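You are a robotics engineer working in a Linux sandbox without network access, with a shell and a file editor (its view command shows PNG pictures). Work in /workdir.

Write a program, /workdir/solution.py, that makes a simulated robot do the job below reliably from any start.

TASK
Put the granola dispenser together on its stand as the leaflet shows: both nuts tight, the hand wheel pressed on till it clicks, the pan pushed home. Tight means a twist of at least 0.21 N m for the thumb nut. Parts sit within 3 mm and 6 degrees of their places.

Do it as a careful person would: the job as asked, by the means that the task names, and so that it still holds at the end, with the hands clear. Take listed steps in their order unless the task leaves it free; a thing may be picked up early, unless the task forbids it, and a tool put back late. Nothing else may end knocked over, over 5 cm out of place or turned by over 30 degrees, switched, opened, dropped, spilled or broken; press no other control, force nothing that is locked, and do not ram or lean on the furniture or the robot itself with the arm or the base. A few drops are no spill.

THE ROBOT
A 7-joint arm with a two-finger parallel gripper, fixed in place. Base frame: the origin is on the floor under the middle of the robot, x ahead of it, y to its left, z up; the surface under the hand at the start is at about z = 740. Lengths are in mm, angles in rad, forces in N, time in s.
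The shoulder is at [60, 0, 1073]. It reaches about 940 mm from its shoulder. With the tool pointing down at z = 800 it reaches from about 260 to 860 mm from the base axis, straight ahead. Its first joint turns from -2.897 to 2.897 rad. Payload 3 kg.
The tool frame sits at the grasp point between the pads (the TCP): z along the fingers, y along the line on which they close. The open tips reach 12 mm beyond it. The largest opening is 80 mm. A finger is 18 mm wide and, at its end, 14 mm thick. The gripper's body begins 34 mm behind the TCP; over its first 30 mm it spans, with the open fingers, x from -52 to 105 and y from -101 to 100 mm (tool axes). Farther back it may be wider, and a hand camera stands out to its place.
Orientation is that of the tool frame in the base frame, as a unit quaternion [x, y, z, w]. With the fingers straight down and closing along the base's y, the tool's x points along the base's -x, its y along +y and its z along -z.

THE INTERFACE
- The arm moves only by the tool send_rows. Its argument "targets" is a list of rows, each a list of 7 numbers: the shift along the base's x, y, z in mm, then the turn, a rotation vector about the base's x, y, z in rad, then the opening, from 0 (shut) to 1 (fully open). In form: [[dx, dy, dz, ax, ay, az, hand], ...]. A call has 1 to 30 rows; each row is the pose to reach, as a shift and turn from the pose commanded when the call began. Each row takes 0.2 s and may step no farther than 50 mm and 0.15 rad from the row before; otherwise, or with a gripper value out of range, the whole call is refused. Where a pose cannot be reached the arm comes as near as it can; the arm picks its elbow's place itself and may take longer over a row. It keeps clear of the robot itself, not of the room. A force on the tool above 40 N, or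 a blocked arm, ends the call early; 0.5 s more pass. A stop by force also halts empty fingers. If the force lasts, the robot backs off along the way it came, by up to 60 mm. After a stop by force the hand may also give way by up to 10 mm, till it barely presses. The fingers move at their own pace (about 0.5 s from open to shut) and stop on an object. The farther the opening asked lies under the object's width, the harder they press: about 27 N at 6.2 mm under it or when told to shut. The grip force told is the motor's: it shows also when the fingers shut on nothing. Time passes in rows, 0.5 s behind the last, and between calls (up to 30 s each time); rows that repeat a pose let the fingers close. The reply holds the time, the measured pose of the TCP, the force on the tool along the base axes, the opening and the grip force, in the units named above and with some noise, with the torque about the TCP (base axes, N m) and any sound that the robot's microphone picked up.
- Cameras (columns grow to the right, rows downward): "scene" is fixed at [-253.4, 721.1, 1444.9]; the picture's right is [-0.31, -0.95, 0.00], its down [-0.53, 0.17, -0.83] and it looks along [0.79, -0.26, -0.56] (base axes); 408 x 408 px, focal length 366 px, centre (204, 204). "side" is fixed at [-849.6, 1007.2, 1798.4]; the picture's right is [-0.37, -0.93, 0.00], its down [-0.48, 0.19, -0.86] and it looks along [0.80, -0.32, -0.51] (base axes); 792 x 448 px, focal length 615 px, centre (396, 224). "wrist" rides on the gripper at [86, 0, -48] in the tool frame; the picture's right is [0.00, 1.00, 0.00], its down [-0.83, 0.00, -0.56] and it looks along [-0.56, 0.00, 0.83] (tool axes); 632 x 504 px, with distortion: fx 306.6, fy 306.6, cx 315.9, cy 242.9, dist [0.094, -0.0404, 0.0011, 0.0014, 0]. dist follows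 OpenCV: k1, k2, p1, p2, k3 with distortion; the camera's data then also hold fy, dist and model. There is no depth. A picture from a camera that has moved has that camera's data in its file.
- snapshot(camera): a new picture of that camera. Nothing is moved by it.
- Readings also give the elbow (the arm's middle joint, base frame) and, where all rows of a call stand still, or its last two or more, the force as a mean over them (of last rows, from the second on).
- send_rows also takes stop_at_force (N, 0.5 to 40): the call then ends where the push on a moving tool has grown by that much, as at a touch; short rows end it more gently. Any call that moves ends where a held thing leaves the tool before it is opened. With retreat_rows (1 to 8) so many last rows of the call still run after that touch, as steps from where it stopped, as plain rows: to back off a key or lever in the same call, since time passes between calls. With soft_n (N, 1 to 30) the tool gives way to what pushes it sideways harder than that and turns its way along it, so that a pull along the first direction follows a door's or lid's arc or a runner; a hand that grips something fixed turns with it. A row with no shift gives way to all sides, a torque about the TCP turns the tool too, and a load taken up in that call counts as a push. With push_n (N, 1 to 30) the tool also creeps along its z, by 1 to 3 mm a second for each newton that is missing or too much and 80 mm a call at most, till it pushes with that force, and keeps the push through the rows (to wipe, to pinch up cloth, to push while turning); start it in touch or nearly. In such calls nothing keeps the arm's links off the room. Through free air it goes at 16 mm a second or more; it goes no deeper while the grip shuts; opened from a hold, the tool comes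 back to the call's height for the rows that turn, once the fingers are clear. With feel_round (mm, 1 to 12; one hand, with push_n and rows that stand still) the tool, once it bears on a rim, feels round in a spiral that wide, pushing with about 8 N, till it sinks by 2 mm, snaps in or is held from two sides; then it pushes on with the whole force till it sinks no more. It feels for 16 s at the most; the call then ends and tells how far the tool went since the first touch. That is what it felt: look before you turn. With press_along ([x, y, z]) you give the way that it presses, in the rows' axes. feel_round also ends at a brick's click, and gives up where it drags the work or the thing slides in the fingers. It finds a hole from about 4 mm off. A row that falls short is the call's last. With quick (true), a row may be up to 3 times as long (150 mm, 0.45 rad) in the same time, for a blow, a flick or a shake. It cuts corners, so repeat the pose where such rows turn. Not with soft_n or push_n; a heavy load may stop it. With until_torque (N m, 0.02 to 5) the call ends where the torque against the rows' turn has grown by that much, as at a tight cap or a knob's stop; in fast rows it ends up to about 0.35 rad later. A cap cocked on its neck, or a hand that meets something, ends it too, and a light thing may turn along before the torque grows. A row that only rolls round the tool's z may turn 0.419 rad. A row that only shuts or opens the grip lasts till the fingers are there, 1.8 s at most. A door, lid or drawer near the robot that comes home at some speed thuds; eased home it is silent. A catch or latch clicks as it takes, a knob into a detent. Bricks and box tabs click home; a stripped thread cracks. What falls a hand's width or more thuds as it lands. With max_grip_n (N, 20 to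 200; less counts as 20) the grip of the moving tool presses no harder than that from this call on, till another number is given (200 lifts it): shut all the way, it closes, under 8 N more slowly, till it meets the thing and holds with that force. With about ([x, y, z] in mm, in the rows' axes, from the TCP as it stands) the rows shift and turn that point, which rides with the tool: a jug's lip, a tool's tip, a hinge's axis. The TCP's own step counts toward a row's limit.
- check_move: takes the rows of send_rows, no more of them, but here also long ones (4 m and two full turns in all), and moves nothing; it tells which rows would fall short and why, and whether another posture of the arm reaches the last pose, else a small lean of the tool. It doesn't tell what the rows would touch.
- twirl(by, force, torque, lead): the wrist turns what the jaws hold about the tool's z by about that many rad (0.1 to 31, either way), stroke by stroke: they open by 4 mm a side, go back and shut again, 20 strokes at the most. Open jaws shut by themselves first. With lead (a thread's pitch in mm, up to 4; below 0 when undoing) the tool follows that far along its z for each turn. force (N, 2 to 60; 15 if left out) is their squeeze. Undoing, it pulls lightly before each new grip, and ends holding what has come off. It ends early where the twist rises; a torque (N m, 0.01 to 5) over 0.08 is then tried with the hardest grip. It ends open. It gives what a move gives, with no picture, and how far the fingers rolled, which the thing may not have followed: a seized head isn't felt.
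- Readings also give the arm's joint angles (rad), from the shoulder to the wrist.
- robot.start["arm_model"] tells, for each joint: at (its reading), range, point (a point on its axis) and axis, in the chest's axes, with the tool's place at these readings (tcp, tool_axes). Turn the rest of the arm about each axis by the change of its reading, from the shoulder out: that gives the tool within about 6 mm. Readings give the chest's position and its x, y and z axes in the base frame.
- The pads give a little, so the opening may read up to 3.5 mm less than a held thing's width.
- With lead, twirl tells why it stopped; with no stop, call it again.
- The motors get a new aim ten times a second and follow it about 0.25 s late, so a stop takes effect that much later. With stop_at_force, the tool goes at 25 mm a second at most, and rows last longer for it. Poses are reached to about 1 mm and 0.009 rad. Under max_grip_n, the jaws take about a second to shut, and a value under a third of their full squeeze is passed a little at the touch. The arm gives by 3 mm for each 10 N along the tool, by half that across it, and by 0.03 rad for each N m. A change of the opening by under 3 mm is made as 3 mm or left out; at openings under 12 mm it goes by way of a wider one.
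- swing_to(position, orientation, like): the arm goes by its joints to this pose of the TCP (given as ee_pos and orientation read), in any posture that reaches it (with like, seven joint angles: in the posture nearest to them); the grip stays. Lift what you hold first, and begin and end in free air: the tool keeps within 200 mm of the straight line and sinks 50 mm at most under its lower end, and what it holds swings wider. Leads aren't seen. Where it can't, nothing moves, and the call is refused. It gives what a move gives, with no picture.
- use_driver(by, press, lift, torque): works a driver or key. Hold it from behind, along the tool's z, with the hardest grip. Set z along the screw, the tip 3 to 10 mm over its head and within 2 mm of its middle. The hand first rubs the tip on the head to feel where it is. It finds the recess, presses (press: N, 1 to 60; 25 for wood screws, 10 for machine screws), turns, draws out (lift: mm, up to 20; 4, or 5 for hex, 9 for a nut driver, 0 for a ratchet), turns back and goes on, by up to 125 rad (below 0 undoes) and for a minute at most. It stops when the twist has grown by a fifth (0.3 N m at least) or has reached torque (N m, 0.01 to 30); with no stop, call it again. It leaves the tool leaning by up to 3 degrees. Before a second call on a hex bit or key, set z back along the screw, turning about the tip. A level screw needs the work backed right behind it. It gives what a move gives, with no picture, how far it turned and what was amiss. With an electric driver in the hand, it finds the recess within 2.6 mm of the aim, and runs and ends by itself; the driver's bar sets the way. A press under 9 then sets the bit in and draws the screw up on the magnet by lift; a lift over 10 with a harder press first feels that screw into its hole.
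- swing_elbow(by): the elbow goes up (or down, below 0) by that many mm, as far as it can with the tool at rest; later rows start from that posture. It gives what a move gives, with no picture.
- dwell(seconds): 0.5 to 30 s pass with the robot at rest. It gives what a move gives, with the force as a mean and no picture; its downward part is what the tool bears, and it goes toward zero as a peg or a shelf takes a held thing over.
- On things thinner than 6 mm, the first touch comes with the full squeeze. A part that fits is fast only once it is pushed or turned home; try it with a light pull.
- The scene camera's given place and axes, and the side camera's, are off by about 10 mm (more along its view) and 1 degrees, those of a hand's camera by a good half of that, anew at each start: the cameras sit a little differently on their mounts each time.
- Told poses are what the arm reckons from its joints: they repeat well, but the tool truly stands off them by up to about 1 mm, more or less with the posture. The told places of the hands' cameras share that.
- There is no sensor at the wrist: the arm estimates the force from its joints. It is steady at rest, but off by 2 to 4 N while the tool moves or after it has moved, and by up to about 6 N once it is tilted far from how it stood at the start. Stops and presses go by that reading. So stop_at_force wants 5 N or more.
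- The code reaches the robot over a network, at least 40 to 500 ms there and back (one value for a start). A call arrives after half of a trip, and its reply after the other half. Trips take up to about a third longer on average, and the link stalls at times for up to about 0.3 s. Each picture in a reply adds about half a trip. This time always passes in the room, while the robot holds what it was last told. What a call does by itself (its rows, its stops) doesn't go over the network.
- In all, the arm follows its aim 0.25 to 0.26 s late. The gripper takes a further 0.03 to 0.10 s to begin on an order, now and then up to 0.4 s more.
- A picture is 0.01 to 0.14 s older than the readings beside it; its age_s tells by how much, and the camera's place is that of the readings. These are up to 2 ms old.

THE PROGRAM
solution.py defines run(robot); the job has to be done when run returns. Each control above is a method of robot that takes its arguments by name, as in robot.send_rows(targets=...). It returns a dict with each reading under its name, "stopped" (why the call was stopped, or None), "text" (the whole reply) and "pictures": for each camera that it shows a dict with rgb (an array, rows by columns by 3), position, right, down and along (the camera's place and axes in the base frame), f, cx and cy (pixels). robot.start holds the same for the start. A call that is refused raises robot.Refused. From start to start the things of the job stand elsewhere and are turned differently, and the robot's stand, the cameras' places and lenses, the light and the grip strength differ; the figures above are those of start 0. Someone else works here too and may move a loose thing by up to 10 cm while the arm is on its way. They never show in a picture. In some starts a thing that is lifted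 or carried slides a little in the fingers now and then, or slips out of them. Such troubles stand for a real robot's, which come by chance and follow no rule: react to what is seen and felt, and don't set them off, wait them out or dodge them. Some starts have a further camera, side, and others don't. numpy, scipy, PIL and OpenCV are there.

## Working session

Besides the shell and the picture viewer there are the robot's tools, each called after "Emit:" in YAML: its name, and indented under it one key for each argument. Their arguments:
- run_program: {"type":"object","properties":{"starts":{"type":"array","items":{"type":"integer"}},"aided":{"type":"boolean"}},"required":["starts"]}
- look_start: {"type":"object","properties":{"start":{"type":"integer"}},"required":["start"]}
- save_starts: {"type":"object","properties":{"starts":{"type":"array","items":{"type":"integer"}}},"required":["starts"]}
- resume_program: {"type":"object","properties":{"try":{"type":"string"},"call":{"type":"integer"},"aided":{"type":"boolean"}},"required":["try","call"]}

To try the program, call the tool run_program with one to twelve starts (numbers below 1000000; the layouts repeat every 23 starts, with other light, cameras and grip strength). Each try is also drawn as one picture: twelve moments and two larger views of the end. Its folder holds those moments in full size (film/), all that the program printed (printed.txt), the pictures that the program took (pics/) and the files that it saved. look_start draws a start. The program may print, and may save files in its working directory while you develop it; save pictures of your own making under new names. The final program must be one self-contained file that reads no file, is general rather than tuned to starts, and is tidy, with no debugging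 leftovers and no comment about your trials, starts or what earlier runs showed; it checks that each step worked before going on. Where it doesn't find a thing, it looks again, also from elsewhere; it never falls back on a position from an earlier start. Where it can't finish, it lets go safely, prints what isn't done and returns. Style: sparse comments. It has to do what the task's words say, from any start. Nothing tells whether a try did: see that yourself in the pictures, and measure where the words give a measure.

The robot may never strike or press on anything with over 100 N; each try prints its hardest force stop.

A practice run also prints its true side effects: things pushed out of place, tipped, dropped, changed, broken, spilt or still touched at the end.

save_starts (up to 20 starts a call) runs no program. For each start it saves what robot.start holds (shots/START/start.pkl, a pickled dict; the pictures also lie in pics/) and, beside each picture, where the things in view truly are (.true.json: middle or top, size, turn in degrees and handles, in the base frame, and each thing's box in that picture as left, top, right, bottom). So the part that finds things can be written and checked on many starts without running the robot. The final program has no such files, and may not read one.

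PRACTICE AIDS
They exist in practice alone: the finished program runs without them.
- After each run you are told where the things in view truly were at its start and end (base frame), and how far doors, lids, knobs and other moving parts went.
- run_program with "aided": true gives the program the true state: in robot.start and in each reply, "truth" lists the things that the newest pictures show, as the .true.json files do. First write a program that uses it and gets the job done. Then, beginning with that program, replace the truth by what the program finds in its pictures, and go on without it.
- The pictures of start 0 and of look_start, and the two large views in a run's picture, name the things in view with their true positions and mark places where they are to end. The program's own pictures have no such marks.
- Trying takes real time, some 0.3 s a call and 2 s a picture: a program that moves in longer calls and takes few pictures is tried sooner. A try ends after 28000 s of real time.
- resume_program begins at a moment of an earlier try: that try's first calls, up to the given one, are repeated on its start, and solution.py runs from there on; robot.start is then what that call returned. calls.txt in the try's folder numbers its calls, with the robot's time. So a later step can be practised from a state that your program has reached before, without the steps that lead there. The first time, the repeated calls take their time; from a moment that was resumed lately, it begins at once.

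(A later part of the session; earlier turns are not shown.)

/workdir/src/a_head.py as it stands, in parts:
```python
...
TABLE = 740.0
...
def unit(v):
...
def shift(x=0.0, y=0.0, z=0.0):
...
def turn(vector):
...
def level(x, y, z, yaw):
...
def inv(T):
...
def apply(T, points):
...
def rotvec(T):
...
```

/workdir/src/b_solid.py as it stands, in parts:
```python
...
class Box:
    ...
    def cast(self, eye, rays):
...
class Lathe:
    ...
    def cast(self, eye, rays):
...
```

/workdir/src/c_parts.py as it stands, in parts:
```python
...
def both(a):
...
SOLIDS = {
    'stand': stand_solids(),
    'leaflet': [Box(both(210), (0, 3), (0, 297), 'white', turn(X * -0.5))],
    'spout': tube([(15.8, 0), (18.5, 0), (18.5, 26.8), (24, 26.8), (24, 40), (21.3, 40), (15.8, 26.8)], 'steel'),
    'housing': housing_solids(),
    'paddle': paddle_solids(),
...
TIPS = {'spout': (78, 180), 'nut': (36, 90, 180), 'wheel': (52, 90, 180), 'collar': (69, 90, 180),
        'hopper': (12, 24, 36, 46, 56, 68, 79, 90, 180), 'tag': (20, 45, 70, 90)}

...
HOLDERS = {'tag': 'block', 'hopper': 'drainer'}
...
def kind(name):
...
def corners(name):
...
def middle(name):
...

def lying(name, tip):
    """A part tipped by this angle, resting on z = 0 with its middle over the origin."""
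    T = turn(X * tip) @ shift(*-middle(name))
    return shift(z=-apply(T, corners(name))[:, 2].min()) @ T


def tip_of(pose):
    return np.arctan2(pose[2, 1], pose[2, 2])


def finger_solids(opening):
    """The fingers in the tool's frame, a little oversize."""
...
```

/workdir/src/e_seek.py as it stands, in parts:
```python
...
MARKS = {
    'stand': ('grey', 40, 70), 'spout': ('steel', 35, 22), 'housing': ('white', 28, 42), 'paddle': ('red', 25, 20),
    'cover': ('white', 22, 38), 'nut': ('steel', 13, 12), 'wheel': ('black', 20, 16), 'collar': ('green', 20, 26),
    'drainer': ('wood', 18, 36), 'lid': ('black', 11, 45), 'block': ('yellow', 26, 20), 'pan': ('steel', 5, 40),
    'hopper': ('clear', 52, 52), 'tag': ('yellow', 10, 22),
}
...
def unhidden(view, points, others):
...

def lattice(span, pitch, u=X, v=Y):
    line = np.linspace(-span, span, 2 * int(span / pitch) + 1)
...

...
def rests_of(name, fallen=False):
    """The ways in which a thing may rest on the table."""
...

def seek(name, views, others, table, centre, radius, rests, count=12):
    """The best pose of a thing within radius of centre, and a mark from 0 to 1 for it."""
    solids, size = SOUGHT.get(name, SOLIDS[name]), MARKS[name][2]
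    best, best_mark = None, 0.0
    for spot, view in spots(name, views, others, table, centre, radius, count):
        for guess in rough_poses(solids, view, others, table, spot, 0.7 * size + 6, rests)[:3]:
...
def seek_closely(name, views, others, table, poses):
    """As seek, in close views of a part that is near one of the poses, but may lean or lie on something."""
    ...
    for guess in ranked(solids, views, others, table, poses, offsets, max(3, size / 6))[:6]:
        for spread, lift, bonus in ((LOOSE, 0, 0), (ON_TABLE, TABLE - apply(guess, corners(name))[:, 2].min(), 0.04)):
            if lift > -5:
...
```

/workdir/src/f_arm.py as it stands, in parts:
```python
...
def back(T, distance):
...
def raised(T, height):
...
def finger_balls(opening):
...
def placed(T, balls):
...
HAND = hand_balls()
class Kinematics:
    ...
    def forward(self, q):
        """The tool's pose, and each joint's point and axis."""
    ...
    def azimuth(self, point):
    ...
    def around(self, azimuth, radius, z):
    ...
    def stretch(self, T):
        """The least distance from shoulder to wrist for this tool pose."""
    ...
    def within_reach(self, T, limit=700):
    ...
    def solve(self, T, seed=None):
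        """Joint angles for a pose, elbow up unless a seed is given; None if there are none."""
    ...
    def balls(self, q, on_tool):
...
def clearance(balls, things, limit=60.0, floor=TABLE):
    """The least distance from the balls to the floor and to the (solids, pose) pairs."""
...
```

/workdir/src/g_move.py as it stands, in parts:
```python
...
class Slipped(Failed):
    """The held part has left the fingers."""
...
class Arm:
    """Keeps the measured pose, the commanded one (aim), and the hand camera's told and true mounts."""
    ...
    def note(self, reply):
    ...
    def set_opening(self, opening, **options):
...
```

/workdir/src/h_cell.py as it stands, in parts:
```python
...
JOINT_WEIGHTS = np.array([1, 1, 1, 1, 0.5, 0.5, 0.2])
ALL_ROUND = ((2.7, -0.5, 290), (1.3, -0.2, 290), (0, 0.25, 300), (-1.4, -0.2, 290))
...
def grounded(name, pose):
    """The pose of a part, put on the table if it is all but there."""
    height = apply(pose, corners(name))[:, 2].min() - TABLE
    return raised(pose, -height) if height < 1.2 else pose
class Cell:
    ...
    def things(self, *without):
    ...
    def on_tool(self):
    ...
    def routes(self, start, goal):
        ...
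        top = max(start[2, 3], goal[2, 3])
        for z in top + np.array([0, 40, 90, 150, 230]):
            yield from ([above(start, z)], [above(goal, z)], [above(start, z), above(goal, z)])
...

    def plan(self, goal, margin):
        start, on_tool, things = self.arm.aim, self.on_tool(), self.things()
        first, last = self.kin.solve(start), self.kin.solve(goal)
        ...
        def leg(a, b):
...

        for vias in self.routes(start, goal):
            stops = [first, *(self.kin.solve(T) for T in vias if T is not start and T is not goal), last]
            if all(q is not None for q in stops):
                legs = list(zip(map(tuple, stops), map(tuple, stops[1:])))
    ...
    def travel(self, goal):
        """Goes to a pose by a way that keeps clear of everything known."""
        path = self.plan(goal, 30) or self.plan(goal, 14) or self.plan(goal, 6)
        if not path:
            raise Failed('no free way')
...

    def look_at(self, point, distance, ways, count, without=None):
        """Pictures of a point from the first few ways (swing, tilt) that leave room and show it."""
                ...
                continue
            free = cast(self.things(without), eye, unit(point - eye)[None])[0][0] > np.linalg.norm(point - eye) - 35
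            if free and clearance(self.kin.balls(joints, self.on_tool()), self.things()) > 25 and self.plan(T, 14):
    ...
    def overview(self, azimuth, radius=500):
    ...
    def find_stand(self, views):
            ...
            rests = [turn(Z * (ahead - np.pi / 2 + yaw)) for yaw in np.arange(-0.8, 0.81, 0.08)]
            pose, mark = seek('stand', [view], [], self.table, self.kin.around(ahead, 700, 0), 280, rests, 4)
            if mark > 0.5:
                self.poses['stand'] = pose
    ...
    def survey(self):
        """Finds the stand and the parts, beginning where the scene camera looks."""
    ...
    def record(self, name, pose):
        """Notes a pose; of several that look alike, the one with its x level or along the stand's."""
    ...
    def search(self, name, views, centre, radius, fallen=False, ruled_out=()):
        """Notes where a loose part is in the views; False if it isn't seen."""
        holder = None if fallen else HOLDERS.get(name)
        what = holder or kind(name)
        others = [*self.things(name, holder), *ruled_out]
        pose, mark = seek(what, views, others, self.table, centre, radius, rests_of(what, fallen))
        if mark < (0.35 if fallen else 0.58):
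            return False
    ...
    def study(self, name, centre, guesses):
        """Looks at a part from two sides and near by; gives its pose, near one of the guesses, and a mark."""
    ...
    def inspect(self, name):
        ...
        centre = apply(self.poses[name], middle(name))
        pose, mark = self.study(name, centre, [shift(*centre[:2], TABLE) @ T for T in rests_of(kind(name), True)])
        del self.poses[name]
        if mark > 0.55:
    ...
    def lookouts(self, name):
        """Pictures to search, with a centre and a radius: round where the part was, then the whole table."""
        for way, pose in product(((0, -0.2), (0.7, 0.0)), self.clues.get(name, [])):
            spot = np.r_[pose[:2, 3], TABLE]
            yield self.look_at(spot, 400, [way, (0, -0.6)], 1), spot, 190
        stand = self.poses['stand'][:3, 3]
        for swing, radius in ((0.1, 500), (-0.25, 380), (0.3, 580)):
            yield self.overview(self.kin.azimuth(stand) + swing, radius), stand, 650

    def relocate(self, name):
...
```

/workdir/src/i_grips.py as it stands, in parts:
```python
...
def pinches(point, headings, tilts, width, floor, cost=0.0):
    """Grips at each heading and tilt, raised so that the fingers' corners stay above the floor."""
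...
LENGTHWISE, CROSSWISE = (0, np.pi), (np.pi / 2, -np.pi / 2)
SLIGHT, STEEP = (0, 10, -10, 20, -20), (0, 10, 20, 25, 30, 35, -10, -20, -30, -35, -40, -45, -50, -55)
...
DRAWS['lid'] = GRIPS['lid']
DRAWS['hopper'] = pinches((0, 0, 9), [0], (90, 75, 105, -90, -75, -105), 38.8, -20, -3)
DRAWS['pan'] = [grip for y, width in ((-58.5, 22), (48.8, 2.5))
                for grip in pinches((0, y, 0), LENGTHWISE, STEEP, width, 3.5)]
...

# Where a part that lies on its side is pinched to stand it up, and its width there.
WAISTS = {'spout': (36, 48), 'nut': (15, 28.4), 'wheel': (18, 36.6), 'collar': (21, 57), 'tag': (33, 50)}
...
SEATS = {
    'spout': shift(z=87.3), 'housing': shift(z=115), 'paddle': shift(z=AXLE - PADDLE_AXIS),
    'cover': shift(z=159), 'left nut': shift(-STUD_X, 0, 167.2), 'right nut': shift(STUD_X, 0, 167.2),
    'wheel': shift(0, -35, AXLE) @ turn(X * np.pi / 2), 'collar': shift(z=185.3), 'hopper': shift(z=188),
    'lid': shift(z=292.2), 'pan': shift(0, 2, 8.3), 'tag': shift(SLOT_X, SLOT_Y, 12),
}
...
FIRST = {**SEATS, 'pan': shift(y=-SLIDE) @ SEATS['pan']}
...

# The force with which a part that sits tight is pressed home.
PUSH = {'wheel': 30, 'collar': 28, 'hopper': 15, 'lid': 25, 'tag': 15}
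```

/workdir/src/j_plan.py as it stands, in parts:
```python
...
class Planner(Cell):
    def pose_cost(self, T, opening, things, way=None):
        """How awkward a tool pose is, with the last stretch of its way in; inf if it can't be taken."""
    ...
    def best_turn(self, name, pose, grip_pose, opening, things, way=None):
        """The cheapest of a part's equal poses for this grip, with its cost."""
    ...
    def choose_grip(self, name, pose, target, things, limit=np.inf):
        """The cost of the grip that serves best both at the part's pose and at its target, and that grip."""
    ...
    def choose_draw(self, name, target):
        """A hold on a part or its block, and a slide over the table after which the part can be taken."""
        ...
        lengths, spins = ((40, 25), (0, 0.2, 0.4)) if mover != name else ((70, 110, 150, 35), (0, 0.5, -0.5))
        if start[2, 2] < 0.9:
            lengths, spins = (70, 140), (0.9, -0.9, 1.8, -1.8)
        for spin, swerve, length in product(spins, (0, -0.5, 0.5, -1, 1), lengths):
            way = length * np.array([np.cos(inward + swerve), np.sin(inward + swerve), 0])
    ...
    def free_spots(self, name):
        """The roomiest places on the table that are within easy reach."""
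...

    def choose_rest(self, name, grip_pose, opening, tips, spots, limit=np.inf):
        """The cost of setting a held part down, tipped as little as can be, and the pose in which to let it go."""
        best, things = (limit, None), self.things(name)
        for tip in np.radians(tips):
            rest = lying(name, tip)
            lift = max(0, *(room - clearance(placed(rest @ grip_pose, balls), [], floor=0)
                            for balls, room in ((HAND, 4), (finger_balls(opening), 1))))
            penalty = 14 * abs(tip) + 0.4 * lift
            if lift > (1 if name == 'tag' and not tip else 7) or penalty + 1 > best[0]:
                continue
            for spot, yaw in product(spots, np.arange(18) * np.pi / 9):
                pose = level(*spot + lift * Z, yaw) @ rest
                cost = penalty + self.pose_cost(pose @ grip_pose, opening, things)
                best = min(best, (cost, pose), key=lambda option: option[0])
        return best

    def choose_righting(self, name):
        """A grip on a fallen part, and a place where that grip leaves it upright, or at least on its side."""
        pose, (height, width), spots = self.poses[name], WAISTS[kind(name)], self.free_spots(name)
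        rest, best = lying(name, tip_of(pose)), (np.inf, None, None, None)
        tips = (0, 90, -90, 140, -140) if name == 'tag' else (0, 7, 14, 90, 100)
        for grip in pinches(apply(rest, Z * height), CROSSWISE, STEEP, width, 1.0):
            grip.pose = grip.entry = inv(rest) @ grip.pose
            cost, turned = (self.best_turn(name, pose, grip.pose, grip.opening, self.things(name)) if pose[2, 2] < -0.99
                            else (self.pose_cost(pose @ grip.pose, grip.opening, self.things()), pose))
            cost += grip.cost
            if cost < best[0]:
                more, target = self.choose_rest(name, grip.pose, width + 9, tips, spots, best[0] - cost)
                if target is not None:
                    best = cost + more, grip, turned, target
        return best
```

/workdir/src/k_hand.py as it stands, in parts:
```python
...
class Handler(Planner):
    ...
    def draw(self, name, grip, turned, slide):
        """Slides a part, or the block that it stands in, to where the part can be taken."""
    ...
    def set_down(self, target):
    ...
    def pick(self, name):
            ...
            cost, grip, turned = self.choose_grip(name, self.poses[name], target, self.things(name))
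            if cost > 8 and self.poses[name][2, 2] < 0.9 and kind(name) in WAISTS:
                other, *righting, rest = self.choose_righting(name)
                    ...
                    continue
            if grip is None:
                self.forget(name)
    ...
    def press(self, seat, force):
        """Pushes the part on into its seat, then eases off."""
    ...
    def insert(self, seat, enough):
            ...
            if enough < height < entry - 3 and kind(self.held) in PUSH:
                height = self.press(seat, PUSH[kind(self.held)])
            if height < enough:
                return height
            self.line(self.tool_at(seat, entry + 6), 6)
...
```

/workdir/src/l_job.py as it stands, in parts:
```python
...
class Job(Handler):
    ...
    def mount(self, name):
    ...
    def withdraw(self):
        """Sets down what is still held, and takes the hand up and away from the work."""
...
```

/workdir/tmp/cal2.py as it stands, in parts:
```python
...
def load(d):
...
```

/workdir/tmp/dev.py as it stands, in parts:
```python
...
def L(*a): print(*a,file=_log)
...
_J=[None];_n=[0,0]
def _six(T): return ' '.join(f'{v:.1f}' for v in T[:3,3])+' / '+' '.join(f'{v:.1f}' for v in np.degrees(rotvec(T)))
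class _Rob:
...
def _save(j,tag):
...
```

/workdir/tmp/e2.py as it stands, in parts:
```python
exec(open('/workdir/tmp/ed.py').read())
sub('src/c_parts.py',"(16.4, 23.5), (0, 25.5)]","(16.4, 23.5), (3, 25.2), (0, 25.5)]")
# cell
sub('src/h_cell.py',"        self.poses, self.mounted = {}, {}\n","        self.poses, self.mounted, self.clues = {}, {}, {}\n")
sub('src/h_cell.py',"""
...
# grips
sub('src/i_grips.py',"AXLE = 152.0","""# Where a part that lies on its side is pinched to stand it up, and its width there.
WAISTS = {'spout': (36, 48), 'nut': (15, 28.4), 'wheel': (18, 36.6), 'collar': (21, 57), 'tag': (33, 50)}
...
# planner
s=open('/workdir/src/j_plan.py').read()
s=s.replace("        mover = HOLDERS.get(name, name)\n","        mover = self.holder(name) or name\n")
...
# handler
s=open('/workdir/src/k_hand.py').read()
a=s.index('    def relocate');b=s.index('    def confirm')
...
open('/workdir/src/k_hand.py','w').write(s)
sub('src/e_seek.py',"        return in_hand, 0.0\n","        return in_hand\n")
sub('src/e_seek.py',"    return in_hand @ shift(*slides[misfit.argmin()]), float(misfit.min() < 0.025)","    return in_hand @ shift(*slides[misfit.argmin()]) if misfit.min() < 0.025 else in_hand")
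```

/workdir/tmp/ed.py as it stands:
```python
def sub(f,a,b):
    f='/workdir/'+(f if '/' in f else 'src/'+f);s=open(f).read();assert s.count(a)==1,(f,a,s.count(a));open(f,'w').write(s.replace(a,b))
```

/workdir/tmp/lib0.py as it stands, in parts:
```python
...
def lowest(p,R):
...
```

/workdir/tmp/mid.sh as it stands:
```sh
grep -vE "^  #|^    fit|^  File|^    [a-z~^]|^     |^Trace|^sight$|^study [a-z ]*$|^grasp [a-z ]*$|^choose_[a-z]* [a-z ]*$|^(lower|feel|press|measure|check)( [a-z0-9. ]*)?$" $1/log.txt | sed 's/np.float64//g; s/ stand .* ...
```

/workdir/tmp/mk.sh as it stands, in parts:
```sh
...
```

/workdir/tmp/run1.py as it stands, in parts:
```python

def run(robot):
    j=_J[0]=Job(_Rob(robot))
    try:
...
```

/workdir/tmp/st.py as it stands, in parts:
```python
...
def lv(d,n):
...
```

View /workdir/tmp/a.png

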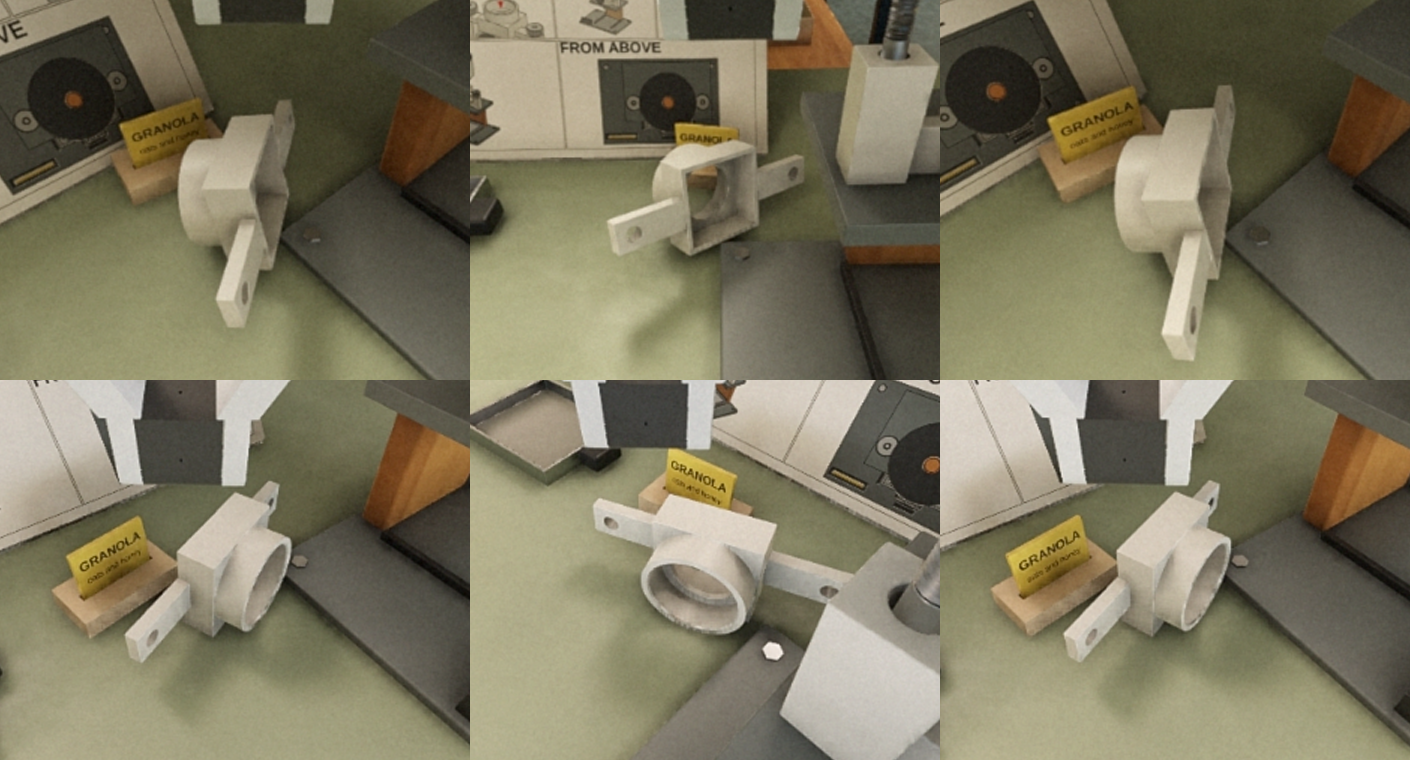

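```bash
cd /workdir; cat > tmp/p15.py <<'E'
exec(open('/workdir/tmp/st.py').read())
j=state('runs/026_start54/state_pan.pkl');j.arm.opening=80
print(six(j.arm.pose),j.kin.solve(j.arm.pose).round(2))
c,g,turned,sl=j.choose_draw('tag',j.poses['stand']@FIRST['tag'])
G=back(turned@g.entry,60);q=j.kin.solve(G);print(c,six(G),None if q is None else q.round(2),j.kin.stretch(G))
for b in (0,30,55,60):
    G=back(turned@g.entry,b);q=j.kin.solve(G)
    print(b,j.kin.stretch(G),None if q is None else clearance(j.kin.balls(q,j.on_tool()),j.things()))
E
python3 tmp/p15.py; echo; bash tmp/mid.sh runs/026_start55 | sed -n '/STATE collar/,/STATE hopper/p' | head -50
```

```text
561.4 322.0 801.8 / -59.7 144.5 13.2 [ 0.39  0.58  0.27  2.23  0.64 -0.11 -0.86]
6.240365734482971 625.7 594.3 810.9 / -75.6 137.8 16.8 [ 0.8   1.05  0.02  1.26  0.17  0.41 -0.35] 664.0393546617274
0 699.3532733283971 2.873071880535008
30 681.264730282842 10.972853428002608
55 666.8474282554156 17.054946575434208
60 664.0393546617274 17.886987598799344

STATE collar call 323
pick hopper
grasp -> (True, 't0/a0 w4')
insert 2.0
sight -> in hand -2.2 1.4 0.2 / 0.2 0.7 -0.0
sight -> in hand -1.7 1.5 2.3 / -0.2 -0.3 -0.0
lower -> ((2.08), '-0.2 -1.3 2.1 / -0.1 -0.2 0.1')
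press -> 2.06
sight -> in hand -1.4 1.6 3.1 / -0.1 -0.8 -0.0
lower -> ((3.70), '0.2 -1.0 3.7 / 0.1 0.1 -0.1')
press -> 3.35
sight -> in hand -1.3 1.5 3.0 / -0.1 -0.8 -0.0
lower -> ((3.70), '-0.1 -0.4 3.7 / -0.1 0.1 0.1')
press -> 3.54
sight -> in hand -1.0 1.5 3.1 / -0.1 -1.0 -0.0
lower -> ((3.67), '0.6 -0.9 3.7 / -0.1 0.2 0.0')
press -> 3.54
sight -> in hand -0.9 1.4 3.4 / -0.2 -1.2 -0.0
lower -> ((4.12), '0.1 -0.5 4.1 / 0.1 -0.0 -0.2')
press -> 3.94
sight -> in hand -0.9 1.3 3.0 / -0.3 -1.0 -0.0
insert RAISED Failed('it does not go in')
recover
NOTE recover Failed('it does not go in') hopper
set_down
sight -> in hand -1.9 1.2 -0.3 / 0.3 0.8 -0.0
relocate hopper
study -> ((0.84), 'tip', 0, '639.3 -55.4 739.5 / 0.0 -0.0 0.0')
pick hopper
grasp -> (True, 't0/a0 w4')
insert 2.0
sight -> in hand 0.2 -1.5 -0.7 / -0.4 0.1 0.0
sight -> in hand 0.4 -1.6 -0.5 / -0.4 -0.2 0.0
lower -> ((1.08), '0.3 0.4 1.1 / 0.2 0.3 -0.2')
measure -> ((0.68), '-0.1 0.6 0.5 / -0.2 0.1 -0.0')
check -> True
STATE hopper call 404
```

```bash
cd /workdir; bash tmp/mid.sh runs/026_start57 | sed -n '/STATE pan/,$p' | head -50
```

```text
STATE pan call 402
pick tag
grasp -> (True, 't-30/a0 w4')
insert 2.0
sight -> in hand 0.4 -0.0 -2.2 / 0.0 0.0 0.0
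sight -> in hand -0.4 0.0 -3.4 / 0.0 0.0 0.0
lower -> ((9.14), '0.3 -0.2 9.1 / 0.1 -0.2 -0.1')
feel -> ((3.90), '-2.0 -1.1 3.9 / 0.2 -1.4 -0.2')
press -> 2.92
sight -> in hand 4.8 -0.0 3.4 / 0.0 0.0 0.0
lower -> ((15.88), '0.2 0.2 15.9 / -0.2 -0.1 -0.0')
feel -> ((4.35), '-0.1 -1.4 4.4 / 0.8 0.2 -0.1')
press -> 4.28
sight -> in hand 5.8 -0.0 4.6 / 0.0 0.0 0.0
lower -> ((17.37), '-0.3 0.6 17.4 / -0.4 -0.0 -0.2')
feel -> ((7.42), '2.8 -1.2 7.4 / 0.2 -5.1 -0.6')
press -> 5.20
sight -> in hand 8.0 -0.0 7.2 / 0.0 0.0 0.0
lower -> ((7.71), '-0.1 0.1 7.7 / 0.0 -0.1 0.0')
press -> 7.72
sight -> in hand 8.2 -0.0 7.6 / 0.0 0.0 0.0
lower -> ((7.98), '0.0 0.1 8.0 / -0.0 -0.1 0.1')
press -> 7.83
sight -> in hand 9.0 -0.0 8.6 / 0.0 0.0 0.0
insert RAISED Failed('it does not go in')
recover
NOTE recover Failed('it does not go in') tag
set_down
sight -> in hand 8.2 -0.0 7.6 / 0.0 0.0 0.0
relocate tag
study -> ((0.8), 'tip', 0, '646.5 4.4 739.8 / 0.0 -0.1 -178.9')
pick tag
grasp -> (True, 't5/a0 w4')
insert 2.0
sight -> in hand 0.0 0.0 0.0 / 0.0 0.0 0.0
sight -> in hand 0.0 0.0 0.0 / 0.0 0.0 0.0
lower -> ((1.47), '0.1 0.2 1.5 / 0.0 -0.2 0.1')
measure -> ((0.67), '-0.1 0.2 0.9 / -0.4 -0.2 -0.1')
check -> True
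STATE tag call 489
```

```bash
cd /workdir; cat >> tmp/p15.py <<'E'
G=back(turned@g.entry,60)
ot,th=j.on_tool(),j.things()
def cl(T):
    q=j.kin.solve(T)
    if q is None: return None
    return min((round(clearance(j.kin.balls(q,ot),[t],floor=0)),n) for n,t in zip({**j.poses,**j.mounted},th)),round(clearance(j.kin.balls(q,ot),[]))
print('start',cl(j.arm.pose))
for T in (j.arm.pose,G):
    for n,f in (('up',lambda d:raised(T,d)),('back',lambda d:back(T,d)),('x',lambda d:shift(*d*unit(T[:3,0]*[1,1,0]))@T)):
        print(n,[cl(f(d)) for d in (0,20,40,60,100,140,200)])
t=time.time();print([j.plan(G,m) is not None for m in (30,14,6)],time.time()-t)
E
python3 tmp/p15.py | tail -8; grep -A3 "^choose_draw ->" runs/026_start54/log.txt | tail -5 | cut -c1-200
```

```text
start ((27, 'wheel'), 48)
up [((27, 'wheel'), 48), ((21, 'wheel'), 60), ((21, 'wheel'), 60), ((24, 'wheel'), 60), ((33, 'hopper'), 60), ((29, 'hopper'), 60), ((30, 'lid'), 60)]
back [((27, 'wheel'), 48), ((30, 'wheel'), 60), ((37, 'wheel'), 60), ((48, 'wheel'), 60), ((60, 'block'), 60), ((60, 'block'), 60), ((60, 'block'), 60)]
x [((27, 'wheel'), 48), ((45, 'wheel'), 48), ((60, 'block'), 48), ((60, 'block'), 48), ((60, 'block'), 48), ((60, 'block'), 48), ((60, 'block'), 48)]
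up [((18, 'stand'), 57), ((25, 'hopper'), 60), ((25, 'hopper'), 60), ((23, 'lid'), 60), ((31, 'left nut'), 60), ((39, 'lid'), 60), ((55, 'lid'), 60)]
back [((18, 'stand'), 57), ((23, 'stand'), 60), ((23, 'hopper'), 60), ((17, 'hopper'), 60), ((4, 'hopper'), 60), ((-10, 'lid'), 60), ((-12, 'lid'), 60)]
x [((18, 'stand'), 57), ((5, 'stand'), 57), ((-9, 'stand'), 57), ((-10, 'left nut'), 57), ((-31, 'left nut'), 57), ((-14, 'housing'), 57), ((-4, 'wheel'), 57)]
[False, False, False] 7.63511323928833
--
choose_draw -> (np.float64(6.2), 't25/a0 w70')
grasp tag block
  #387 send_3  t937 p[562.1, 322.2, 801.5] F[-2.7, 1.2, -1.1] T[-0.22, -0.18, -0.25] o79.6 g0.1 
grasp RAISED Failed('no free way')
```

```bash
cd /workdir; python3 - <<'E'
exec(open('/workdir/tmp/ed.py').read())
# planning
sub('h_cell.py',"        for z in top + np.array([0, 40, 90, 150, 230]):","        for z in (top, top + 40, top + 90, top + 150, top + 230, TABLE + 400):")
sub('h_cell.py','''    def plan(self, goal, margin):
''','''    def wander(self, first, last, leg):
        """The stops of a free way, found by growing random legs from both ends till they meet."""
        random, ways = np.random.default_rng(0), ([[first]], [[last]])
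        for side in 300 * (0, 1):
            way = ways[side][random.integers(len(ways[side]))]
            T = shift(*random.normal(40 * Z, 70)) @ self.kin.forward(way[-1])[0] @ turn(random.normal(0, 0.2, 3))
            q = self.kin.solve(self.kin.within_reach(T))
            if q is not None and leg(tuple(way[-1]), tuple(q)):
                ways[side].append(way + [q])
                other = min(ways[1 - side], key=lambda w: np.abs((w[-1] - q) * JOINT_WEIGHTS).max())
                if leg(tuple(q), tuple(other[-1])):
                    return (way + [q] + other[::-1])[::-1 if side else 1]
        return [None]

    def plan(self, goal, margin, thorough=False):
        """Joint angles along a way that keeps the margin, or near its ends what room there is; None if none does."""
''')
sub('h_cell.py','''        for vias in self.routes(start, goal):
            stops = [first, *(self.kin.solve(T) for T in vias if T is not start and T is not goal), last]
            if all''','''        routes = ([first, *(self.kin.solve(T) for T in vias if T is not start and T is not goal), last]
                  for vias in self.routes(start, goal))
        for stops in [self.wander(first, last, leg)] if thorough else routes:
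            if all''')
sub('h_cell.py',"self.plan(goal, 14) or self.plan(goal, 6)\n","self.plan(goal, 14) or self.plan(goal, 6) or self.plan(goal, 8, True)\n")
# insert tolerance
sub('k_hand.py','''                height = self.press(seat, PUSH[kind(self.held)])
            if height < enough:''','''                height = self.press(seat, PUSH[kind(self.held)])
                enough = ROUGHLY_SEEN.get(self.held, enough)
            if height < enough:''')
sub('i_grips.py','''# The force with which''','''# How high a part that is hard to see in the fingers may seem to stand when it has been pressed home.
ROUGHLY_SEEN = {'hopper': 4.5, 'tag': 3.5}

# The force with which''')
# fallen parts
sub('c_parts.py',"""        'hopper': (12, 24, 36, 46, 56, 68, 79, 90, 180), 'tag': (20, 45, 70, 90)}""",
"""        'hopper': (12, 24, 36, 46, 56, 68, 79, 90, 180), 'tag': (20, 45, 70, 90), 'housing': (90, 180),
        'cover': (90, 180), 'paddle': (-65,), 'lid': (154, 180), 'pan': (180,)}""")
s=open('src/i_grips.py').read()
a=s.index("# Where a part that lies on its side");b=s.index("AXLE = ")
s=s[:a]+'''# The (y, z) at which a fallen part is pinched across its x to stand it up, and its width there.
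WAISTS = {
    'spout': ([(0, 36)], 48), 'nut': ([(0, 15)], 28.4), 'wheel': ([(0, 18)], 36.6), 'collar': ([(0, 21)], 57),
    'tag': ([(0, 33)], 50), 'hopper': ([(0, 10)], 38.8), 'paddle': ([(0, 21)], 46.4), 'pan': ([(-62, 8)], 26),
    'lid': ([(0, 28)], 21.8), 'cover': ([(0, 28), (12, 20), (-12, 20), (18, 15), (-18, 15)], 58.4),
    'housing': (list(product(both(20), (12, 22, 32))), 58.8),
}

# How far tipped, in degrees, it may be let go: it then settles upright, on its side or on its head.
RELEASES = dict.fromkeys(WAISTS, (0, 7, 14, 90, 100, 180)) | {
    'tag': (0, 90, 140), 'pan': (0, 15, 30, 45, 60, 180), 'lid': (0, 15, 30, 45, 60), 'paddle': (0, 7, 14)}

'''+s[b:]
s=s.replace("DRAWS['hopper'] = pinches((0, 0, 9), [0], (90, 75, 105, -90, -75, -105), 38.8, -20, -3)\n","")
open('src/i_grips.py','w').write(s)
sub('j_plan.py','''        if start[2, 2] < 0.9:
            lengths, spins = (70, 140), (0.9, -0.9, 1.8, -1.8)
''','')
s=open('src/j_plan.py').read()
a=s.index("    def choose_rest(")
s=s[:a]+'''    def choose_rest(self, name, grip_pose, opening, tips, spots, limit=np.inf):
        """The cost of setting a held part down, tipped as little as can be, and the pose in which to let it go."""
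        best, things = (limit, None), self.things(name)
        for tip in sorted({k * np.radians(tip) for tip in tips for k in (1, -1)}, key=abs):
            rest = lying(name, tip)
            lift = max(0, *(room - clearance(placed(rest @ grip_pose, balls), [], floor=0)
                            for balls, room in ((HAND, 4), (finger_balls(opening), 1))))
            if lift > (1 if name == 'tag' and not tip else 7):
                continue
            for spot, yaw in product(spots, np.arange(18) * np.pi / 9):
                pose = level(*spot + lift * Z, self.kin.azimuth(spot) + yaw) @ rest
                # A part that stays tipped is best taken again with its top towards the robot.
                cost = 14 * abs(tip) + 0.4 * lift + (abs(tip) > 1.2) * 2 * (1 + np.sin(yaw) * np.sign(tip))
                if cost + 1 < best[0]:
                    cost += self.pose_cost(pose @ grip_pose, opening, things)
                    best = min(best, (cost, pose), key=lambda option: option[0])
        return best

    def choose_righting(self, name):
        """A grip on a part that lies badly, and a free place where that grip leaves it nearer to upright."""
        pose, (points, width), spots = self.poses[name], WAISTS[kind(name)], self.free_spots(name)
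        rest, best, holds = lying(name, tip_of(pose)), (np.inf, None, None, None), []
        for point in points:
            for grip in pinches(apply(rest, (0, *point)), CROSSWISE, STEEP, width, 1.0):
                grip.pose = grip.entry = inv(rest) @ grip.pose
                if abs(pose[2, 2]) > 0.99:
                    cost, turned = self.best_turn(name, pose, grip.pose, grip.opening, self.things(name))
                else:
                    cost, turned = self.pose_cost(pose @ grip.pose, grip.opening, self.things()), pose
                holds.append((cost + grip.cost, grip, turned))
        for cost, grip, turned in sorted(holds, key=lambda hold: hold[0]):
            if cost < best[0]:
                more, target = self.choose_rest(name, grip.pose, width + 9, RELEASES[kind(name)], spots, best[0] - cost)
                if target is not None:
                    best = cost + more, grip, turned, target
        return best
'''
open('src/j_plan.py','w').write(s)
s=open('src/k_hand.py').read()
a=s.index("            if cost > 8 and self.poses[name][2, 2] < 0.9");b=s.index("            if grip is None:")
s=s[:a]+'''            upright = self.poses[name][2, 2] > 0.9
            if cost > 6 and upright:
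                other, *draw = self.choose_draw(name, target)
                if other < cost:
                    self.draw(name, *draw)
                    continue
            if cost > (30 if upright else 8):
                other, *righting, rest = self.choose_righting(name)
                if other < 2 * cost:
                    if self.lift(name, *righting):
                        self.set_down(rest)
                    continue
'''+s[b:]
open('src/k_hand.py','w').write(s)
E
cat > tmp/p16.py <<'E'
exec(open('/workdir/tmp/st.py').read())
j=state('runs/026_start54/state_pan.pkl');j.arm.opening=80
c,g,turned,sl=j.choose_draw('tag',j.poses['stand']@FIRST['tag']);G=back(turned@g.entry,60)
for a in ((14,),(8,True)):
    t=time.time();p=j.plan(G,*a);print(a,p and len(p),round(time.time()-t,1))
for s,P in ((56,(617,565)),(58,(573,561))):
    d=f'runs/026_start{s}';j=state(d+'/state_paddle.pkl');F=pickle.load(open(d+'/fits.pkl','rb'))
    c=[f for f in F if f[0]=='cover' and np.linalg.norm(f[3][:2,3]-P)<30][:2];vs=[lv(d,f[1]) for f in c]
    t=time.time();P,m=seek_closely('cover',vs,j.things('cover'),j.table,[shift(*c[0][2][:2,3],TABLE)@T for T in rests_of('cover',True)])
    print(s,round(m,2),six(P),apply(P,middle('cover')).round(),round(time.time()-t,1))
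    j.record('cover',P)
    for k in range(3):
        t=time.time();c,g,tu,rest=j.choose_righting('cover');print('  ',round(c,1),rest is not None and (six(g.pose),np.degrees(tip_of(rest)).round(),rest[:3,3].round()),round(time.time()-t,1))
        if rest is None or rest[2,2]>.9: break
        j.record('cover',rest)
j=state('runs/026_start62/state_survey.pkl')
for n,tip in (('housing',90),('housing',180),('cover',180),('pan',180),('paddle',-65),('hopper',180),('hopper',90),('nut',90),('nut',180)):
    name='left nut' if n=='nut' else n;old=j.poses[name]
    j.record(name,level(560,-60,TABLE,1.0)@lying(n,np.radians(tip)));out=[];t=time.time()
    for k in range(3):
        if n=='hopper' and j.choose_grip(name,j.poses[name],j.poses['stand']@FIRST[name],j.things(name))[0]<8: out.append('direct');break
        c,g,tu,rest=j.choose_righting(name);out.append((round(float(c),1),rest is not None and round(np.degrees(tip_of(rest)))))
        if rest is None or rest[2,2]>.45: break
        j.record(name,rest)
    print(n,tip,out,round(time.time()-t));j.poses[name]=old
E
python3 tmp/p16.py
```

```text
(14,) 79 3.1
(8, True) 97 0.5
56 0.89 614.3 545.1 775.6 / -15.1 -138.7 -113.5 [616. 565. 771.] 4.0
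   inf False 0.9
58 0.88 580.8 578.9 768.7 / 88.6 -18.4 -18.3 [573. 561. 769.] 4.3
   26.0 ('0.0 12.0 20.0 / 61.9 -61.9 73.7', np.float64(90.0), array([654., -67., 769.])) 1.1
   5.9 ('0.0 0.0 28.0 / 107.3 107.3 -33.8', np.float64(0.0), array([637., -56., 740.])) 3.6
housing 90 [(3.8, 0)] 5
housing 180 [(25.8, -90), (4.6, 0)] 8
cover 180 [(26.1, -90), (5.8, 0)] 5
pan 180 [(47.3, -180), (47.2, -180), (47.2, -180)] 4
paddle -65 [(4.3, 0)] 0
hopper 180 [(25.1, 90), 'direct'] 21
hopper 90 ['direct'] 3
nut 90 [(10.4, 14)] 3
nut 180 [(33.7, -100), (23.9, 90), (10.4, 14)] 11
```

```bash
cd /workdir; python3 - <<'E'
exec(open('/workdir/tmp/ed.py').read())
s=open('src/i_grips.py').read()
a=s.index("# The (y, z) at which");b=s.index("# How far tipped")
s=s[:a]+'''# Where a part that lies badly may be pinched: point, the axis along which the fingers shut, and width.
WAISTS = {name: [((0, y, z), X, width)] for name, y, z, width in (
    ('spout', 0, 36, 48), ('nut', 0, 15, 28.4), ('wheel', 0, 18, 36.6), ('collar', 0, 21, 57), ('tag', 0, 33, 50),
    ('hopper', 0, 10, 38.8), ('paddle', 0, 21, 46.4), ('pan', -62, 8, 26), ('lid', 0, 28, 21.8), ('cover', 0, 28, 58))}
WAISTS['spout'] += [((0, 0, 20), Z, 40)]
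WAISTS['collar'] += [((0, 0, 11.5), Z, 23)]
WAISTS['paddle'] += [((0, 0, 42), Y, 47.4), ((0, -42, 21), X, 12)]
WAISTS['pan'] += [((0, -60, 8), Z, 12.3)]
WAISTS['cover'] += [((0, 0, 20), Y, 58)]
WAISTS['housing'] = [((0, 0, 22), Y, 58)]
for k in (-1, 1):
    WAISTS['cover'] += [((0, k * 12, 20), X, 58.6), ((0, k * 18, 15), X, 58.6), ((0, k * 20, 20), Z, 40),
                        ((k * 50, 0, 3.8), Z, 7.6), ((k * 50, 0, 3.8), Y, 19.8)]
    WAISTS['housing'] += [((0, k * 20, z), X, 58.8) for z in (12, 22, 32)]
    WAISTS['housing'] += [((18, k * 22, 22), Z, 44), ((k * 64, 0, 22), Y, 20.6), ((k * 64, 0, 22), Z, 44)]

'''+s[b:]
s=s.replace("'pan': (0, 15, 30, 45, 60, 180), 'lid': (0, 15, 30, 45, 60),","'pan': (0, 15, 30, 45, 60, 70, 180), 'lid': (0, 15, 30, 45, 60),")
open('src/i_grips.py','w').write(s)
s=open('src/j_plan.py').read()
a=s.index("    def choose_righting(")
s=s[:a]+'''    def choose_righting(self, name):
        """A grip on a part that lies badly, and a free place where that grip leaves it nearer to upright."""
        pose, spots, best, holds = self.poses[name], self.free_spots(name), (np.inf, None, None, None), []
        for point, axis, width in WAISTS[kind(name)]:
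            at, across = apply(pose, point), pose[:3, :3] @ axis
            frame = level(*at, np.arctan2(across[1], across[0])) @ turn(Y * -np.arcsin(np.clip(across[2], -1, 1)))
            grips = pinches(np.zeros(3), CROSSWISE, STEEP, width, lowest(name, pose) + 1 - at[2])
            for grip in grips if abs(across[2]) < 0.6 else ():
                grip.pose = grip.entry = inv(pose) @ frame @ grip.pose
                if abs(pose[2, 2]) > 0.99:
                    cost, turned = self.best_turn(name, pose, grip.pose, grip.opening, self.things(name))
                else:
                    cost, turned = self.pose_cost(pose @ grip.pose, grip.opening, self.things()), pose
                holds.append((cost + grip.cost + np.linalg.norm(point - middle(name)) / 30, grip, turned))
        for cost, grip, turned in sorted(holds, key=lambda hold: hold[0]):
            if cost < best[0]:
                tips = RELEASES[kind(name)]
                more, target = self.choose_rest(name, grip.pose, grip.width + 9, tips, spots, best[0] - cost)
                if target is not None:
                    best = cost + more, grip, turned, target
        return best
'''
open('src/j_plan.py','w').write(s)
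sub('c_parts.py','''def lying(name, tip):''','''def lowest(name, pose):
    return apply(pose, corners(name))[:, 2].min()


def lying(name, tip):''')
sub('c_parts.py',"shift(z=-apply(T, corners(name))[:, 2].min()) @ T","shift(z=-lowest(name, T)) @ T")
sub('c_parts.py','''def tip_of(pose):
    return np.arctan2(pose[2, 1], pose[2, 2])


''','')
sub('h_cell.py',"height = apply(pose, corners(name))[:, 2].min() - TABLE","height = lowest(name, pose) - TABLE")
sub('e_seek.py',"TABLE - apply(guess, corners(name))[:, 2].min(), 0.04)","TABLE - lowest(name, guess), 0.04)")
# places on the stand
sub('e_seek.py','''def seek(name, views, others, table, centre, radius, rests, count=12):
    """The best pose of a thing within radius of centre, and a mark from 0 to 1 for it."""''','''def seek(name, views, others, table, places, rests):
    """The best pose of a thing near one of the places, and a mark from 0 to 1 for it."""''')
sub('e_seek.py',"    for spot, view in spots(name, views, others, table, centre, radius, count):","    for spot, view in places:")
sub('e_seek.py','''def lattice(span''','''def ledges(name, views, others, stand):
    """Places all over the stand's base and shelf, each with a view that shows it."""
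    _, height, size = MARKS[name]
    found = []
    for box in SOLIDS['stand'][:2]:
        xs, ys = (np.linspace(a + 12, b - 12, int((b - a) / (1.2 * size + 12)) + 1) for a, b in zip(box.lo, box.hi[:2]))
        points = apply(stand, list(product(xs, ys, box.hi[2:])))
        seen = np.array([unhidden(view, points + height * Z, others) for view in views])
        found += [(point, views[shown.argmax()]) for point, shown in zip(points, seen.T) if shown.any()]
    return found


def lattice(span''')
sub('h_cell.py',"""            pose, mark = seek('stand', [view], [], self.table, self.kin.around(ahead, 700, 0), 280, rests, 4)
""","""            places = spots('stand', [view], [], self.table, self.kin.around(ahead, 700, 0), 280, 4)
            pose, mark = seek('stand', [view], [], self.table, places, rests)
""")
sub('h_cell.py','''        """Notes where a loose part is in the views; False if it isn't seen."""
        holder = None if fallen else HOLDERS.get(name)
        what = holder or kind(name)
        others = [*self.things(name, holder), *ruled_out]
        pose, mark = seek(what, views, others, self.table, centre, radius, rests_of(what, fallen))
''','''        """Notes where a loose part is, on the table round a centre or else on the stand; False if it isn't seen."""
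        holder = None if fallen else HOLDERS.get(name)
        what = holder or kind(name)
        others = [*self.things(name, holder), *ruled_out]
        if radius:
            places = spots(what, views, others, self.table, centre, radius, 12)
        else:
            places = ledges(what, views, others, self.poses['stand'])
        pose, mark = seek(what, views, others, self.table, places, rests_of(what, fallen))
''')
sub('h_cell.py','''        pose, mark = self.study(name, centre, [shift(*centre[:2], TABLE) @ T for T in rests_of(kind(name), True)])
''','''        foot = shift(*centre[:2], max(TABLE, lowest(name, self.poses[name]) - 8))
        pose, mark = self.study(name, centre, [foot @ T for T in rests_of(kind(name), True)])
''')
sub('h_cell.py','''        """Pictures to search, with a centre and a radius: round where the part was, then the whole table."""
        for way, pose in product(((0, -0.2), (0.7, 0.0)), self.clues.get(name, [])):
            spot = np.r_[pose[:2, 3], TABLE]
            yield self.look_at(spot, 400, [way, (0, -0.6)], 1), spot, 190
        stand = self.poses['stand'][:3, 3]
        for swing, radius in ((0.1, 500), (-0.25, 380), (0.3, 580)):
            yield self.overview(self.kin.azimuth(stand) + swing, radius), stand, 650
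''','''        """Pictures to search, with a centre and a radius: where the part was, the whole table, and the stand."""
        for way, pose in product(((0, -0.2), (0.7, 0.0)), self.clues.get(name, [])):
            spot = np.r_[pose[:2, 3], TABLE]
            yield self.look_at(spot, 400, [way, (0, -0.6)], 1), spot, 190
        stand = self.poses['stand'][:3, 3]
        yield self.overview(self.kin.azimuth(stand) + 0.1), stand, 650
        for *way, distance in ALL_ROUND[::-1]:
            views = self.look_at(stand + 70 * Z, distance + 40, [way], 1, 'stand', *self.mounted)
            yield views, stand, 0
            yield views, stand, 260
        for swing, radius in ((-0.25, 380), (0.3, 580)):
            yield self.overview(self.kin.azimuth(stand) + swing, radius), stand, 650
''')
sub('h_cell.py',"def look_at(self, point, distance, ways, count, without=None):","def look_at(self, point, distance, ways, count, *without):")
sub('h_cell.py',"cast(self.things(without), eye,","cast(self.things(*without), eye,")
E
sed -i 's/tip_of(rest)/np.arctan2(rest[2,1],rest[2,2])/g' tmp/p16.py; python3 tmp/p16.py | tail -n +3
```

```text
56 0.89 614.3 545.1 775.6 / -15.1 -138.7 -113.5 [616. 565. 771.] 4.1
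   26.1 ('-50.0 0.0 3.8 / 17.0 118.5 118.5', np.float64(-90.0), array([657., -62., 769.])) 1.6
   7.9 ('0.0 0.0 28.0 / 87.3 -87.3 55.6', np.float64(7.0), array([638.,   3., 744.])) 5.2
58 0.88 580.8 578.9 768.7 / 88.6 -18.4 -18.3 [573. 561. 769.] 4.5
   24.4 ('-0.0 20.0 20.0 / -0.0 -127.3 127.3', np.float64(90.0), array([656., -61., 769.])) 2.3
   7.9 ('0.0 0.0 28.0 / 87.3 -87.3 55.6', np.float64(7.0), array([369., 488., 744.])) 5.4
housing 90 [(4.5, 0)] 7
housing 180 [(26.5, -90), (5.4, 0)] 11
cover 180 [(26.7, -90), (6.1, 0)] 8
pan 180 [(23.7, -70), (10.2, 0)] 2
paddle -65 [(4.1, 0)] 2
hopper 180 [(26.6, 90), 'direct'] 20
hopper 90 ['direct'] 3
nut 90 [(10.7, 14)] 3
nut 180 [(33.9, 100), (24.2, 90), (10.6, 14)] 11
```

```bash
cd /workdir; cat > tmp/run3.py <<'E'

_cd=[None];_rng=[None];_todo={}
_send0=Arm.send
def _send(a,poses,**o):
    if _cd[0] is not None and not o:
        if _cd[0]<len(poses):
            k=_cd[0];_cd[0]=None;j=_J[0]
            k0=max(0,k-25)
            if k0: _send0(a,poses[:k0])
            part=(poses+[poses[-1]]*2)[k0:k+2];w=min(1,(a.opening+22)/80)
            rows=[[*map(float,T[:3,3]-a.aim[:3,3]),*map(float,rotvec(T@inv(a.aim))),a.grip if i<k-k0 else w] for i,T in enumerate(part)]
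            r=a.robot.send_rows(targets=rows);r['stopped']=None;a.note(r);a.set_opening(0)
            L('TESTDROP',j.held,_six(poses[k]));raise Slipped('test drop')
        _cd[0]-=len(poses)
    return _send0(a,poses,**o)
Arm.send=_send
_pick0=Handler.pick
def _pick(s,name):
    _pick0(s,name)
    if _todo.pop(name,False): _cd[0]=int(_rng[0].integers(0,26))
Handler.pick=_pick
_sight0=Handler.sight
def _sight(s): _cd[0]=None;return _sight0(s)
Handler.sight=_sight
_rec1=Job.recover
def _rec2(s,e): _cd[0]=None;return _rec1(s,e)
Job.recover=_rec2
def run(robot):
    j=_J[0]=Job(_Rob(robot));_rng[0]=np.random.default_rng(int(robot.start['pictures']['wrist']['rgb'].sum()))
    _todo.update({n:True for n in SEATS});skip=set()
    j.survey();_save(j,'survey')
    for n in SEATS:
        if n in skip: continue
        try: j.mount(n);_save(j,n.replace(' ',''))
        except Exception as e:
            L(_tb.format_exc());print('failed',n,repr(e));L('FAILEDPART',n)
            skip|={'paddle':{'wheel'},'collar':{'hopper','lid'},'hopper':{'lid'},'cover':{'left nut','right nut','collar','hopper','lid'},
                   'housing':set(SEATS)-{'pan','tag'}}.get(n,set())
            j.mounted.pop(n,None)
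            j.withdraw()
    j.withdraw()
E
bash tmp/mk.sh tmp/run3.py
```

```text
built
```

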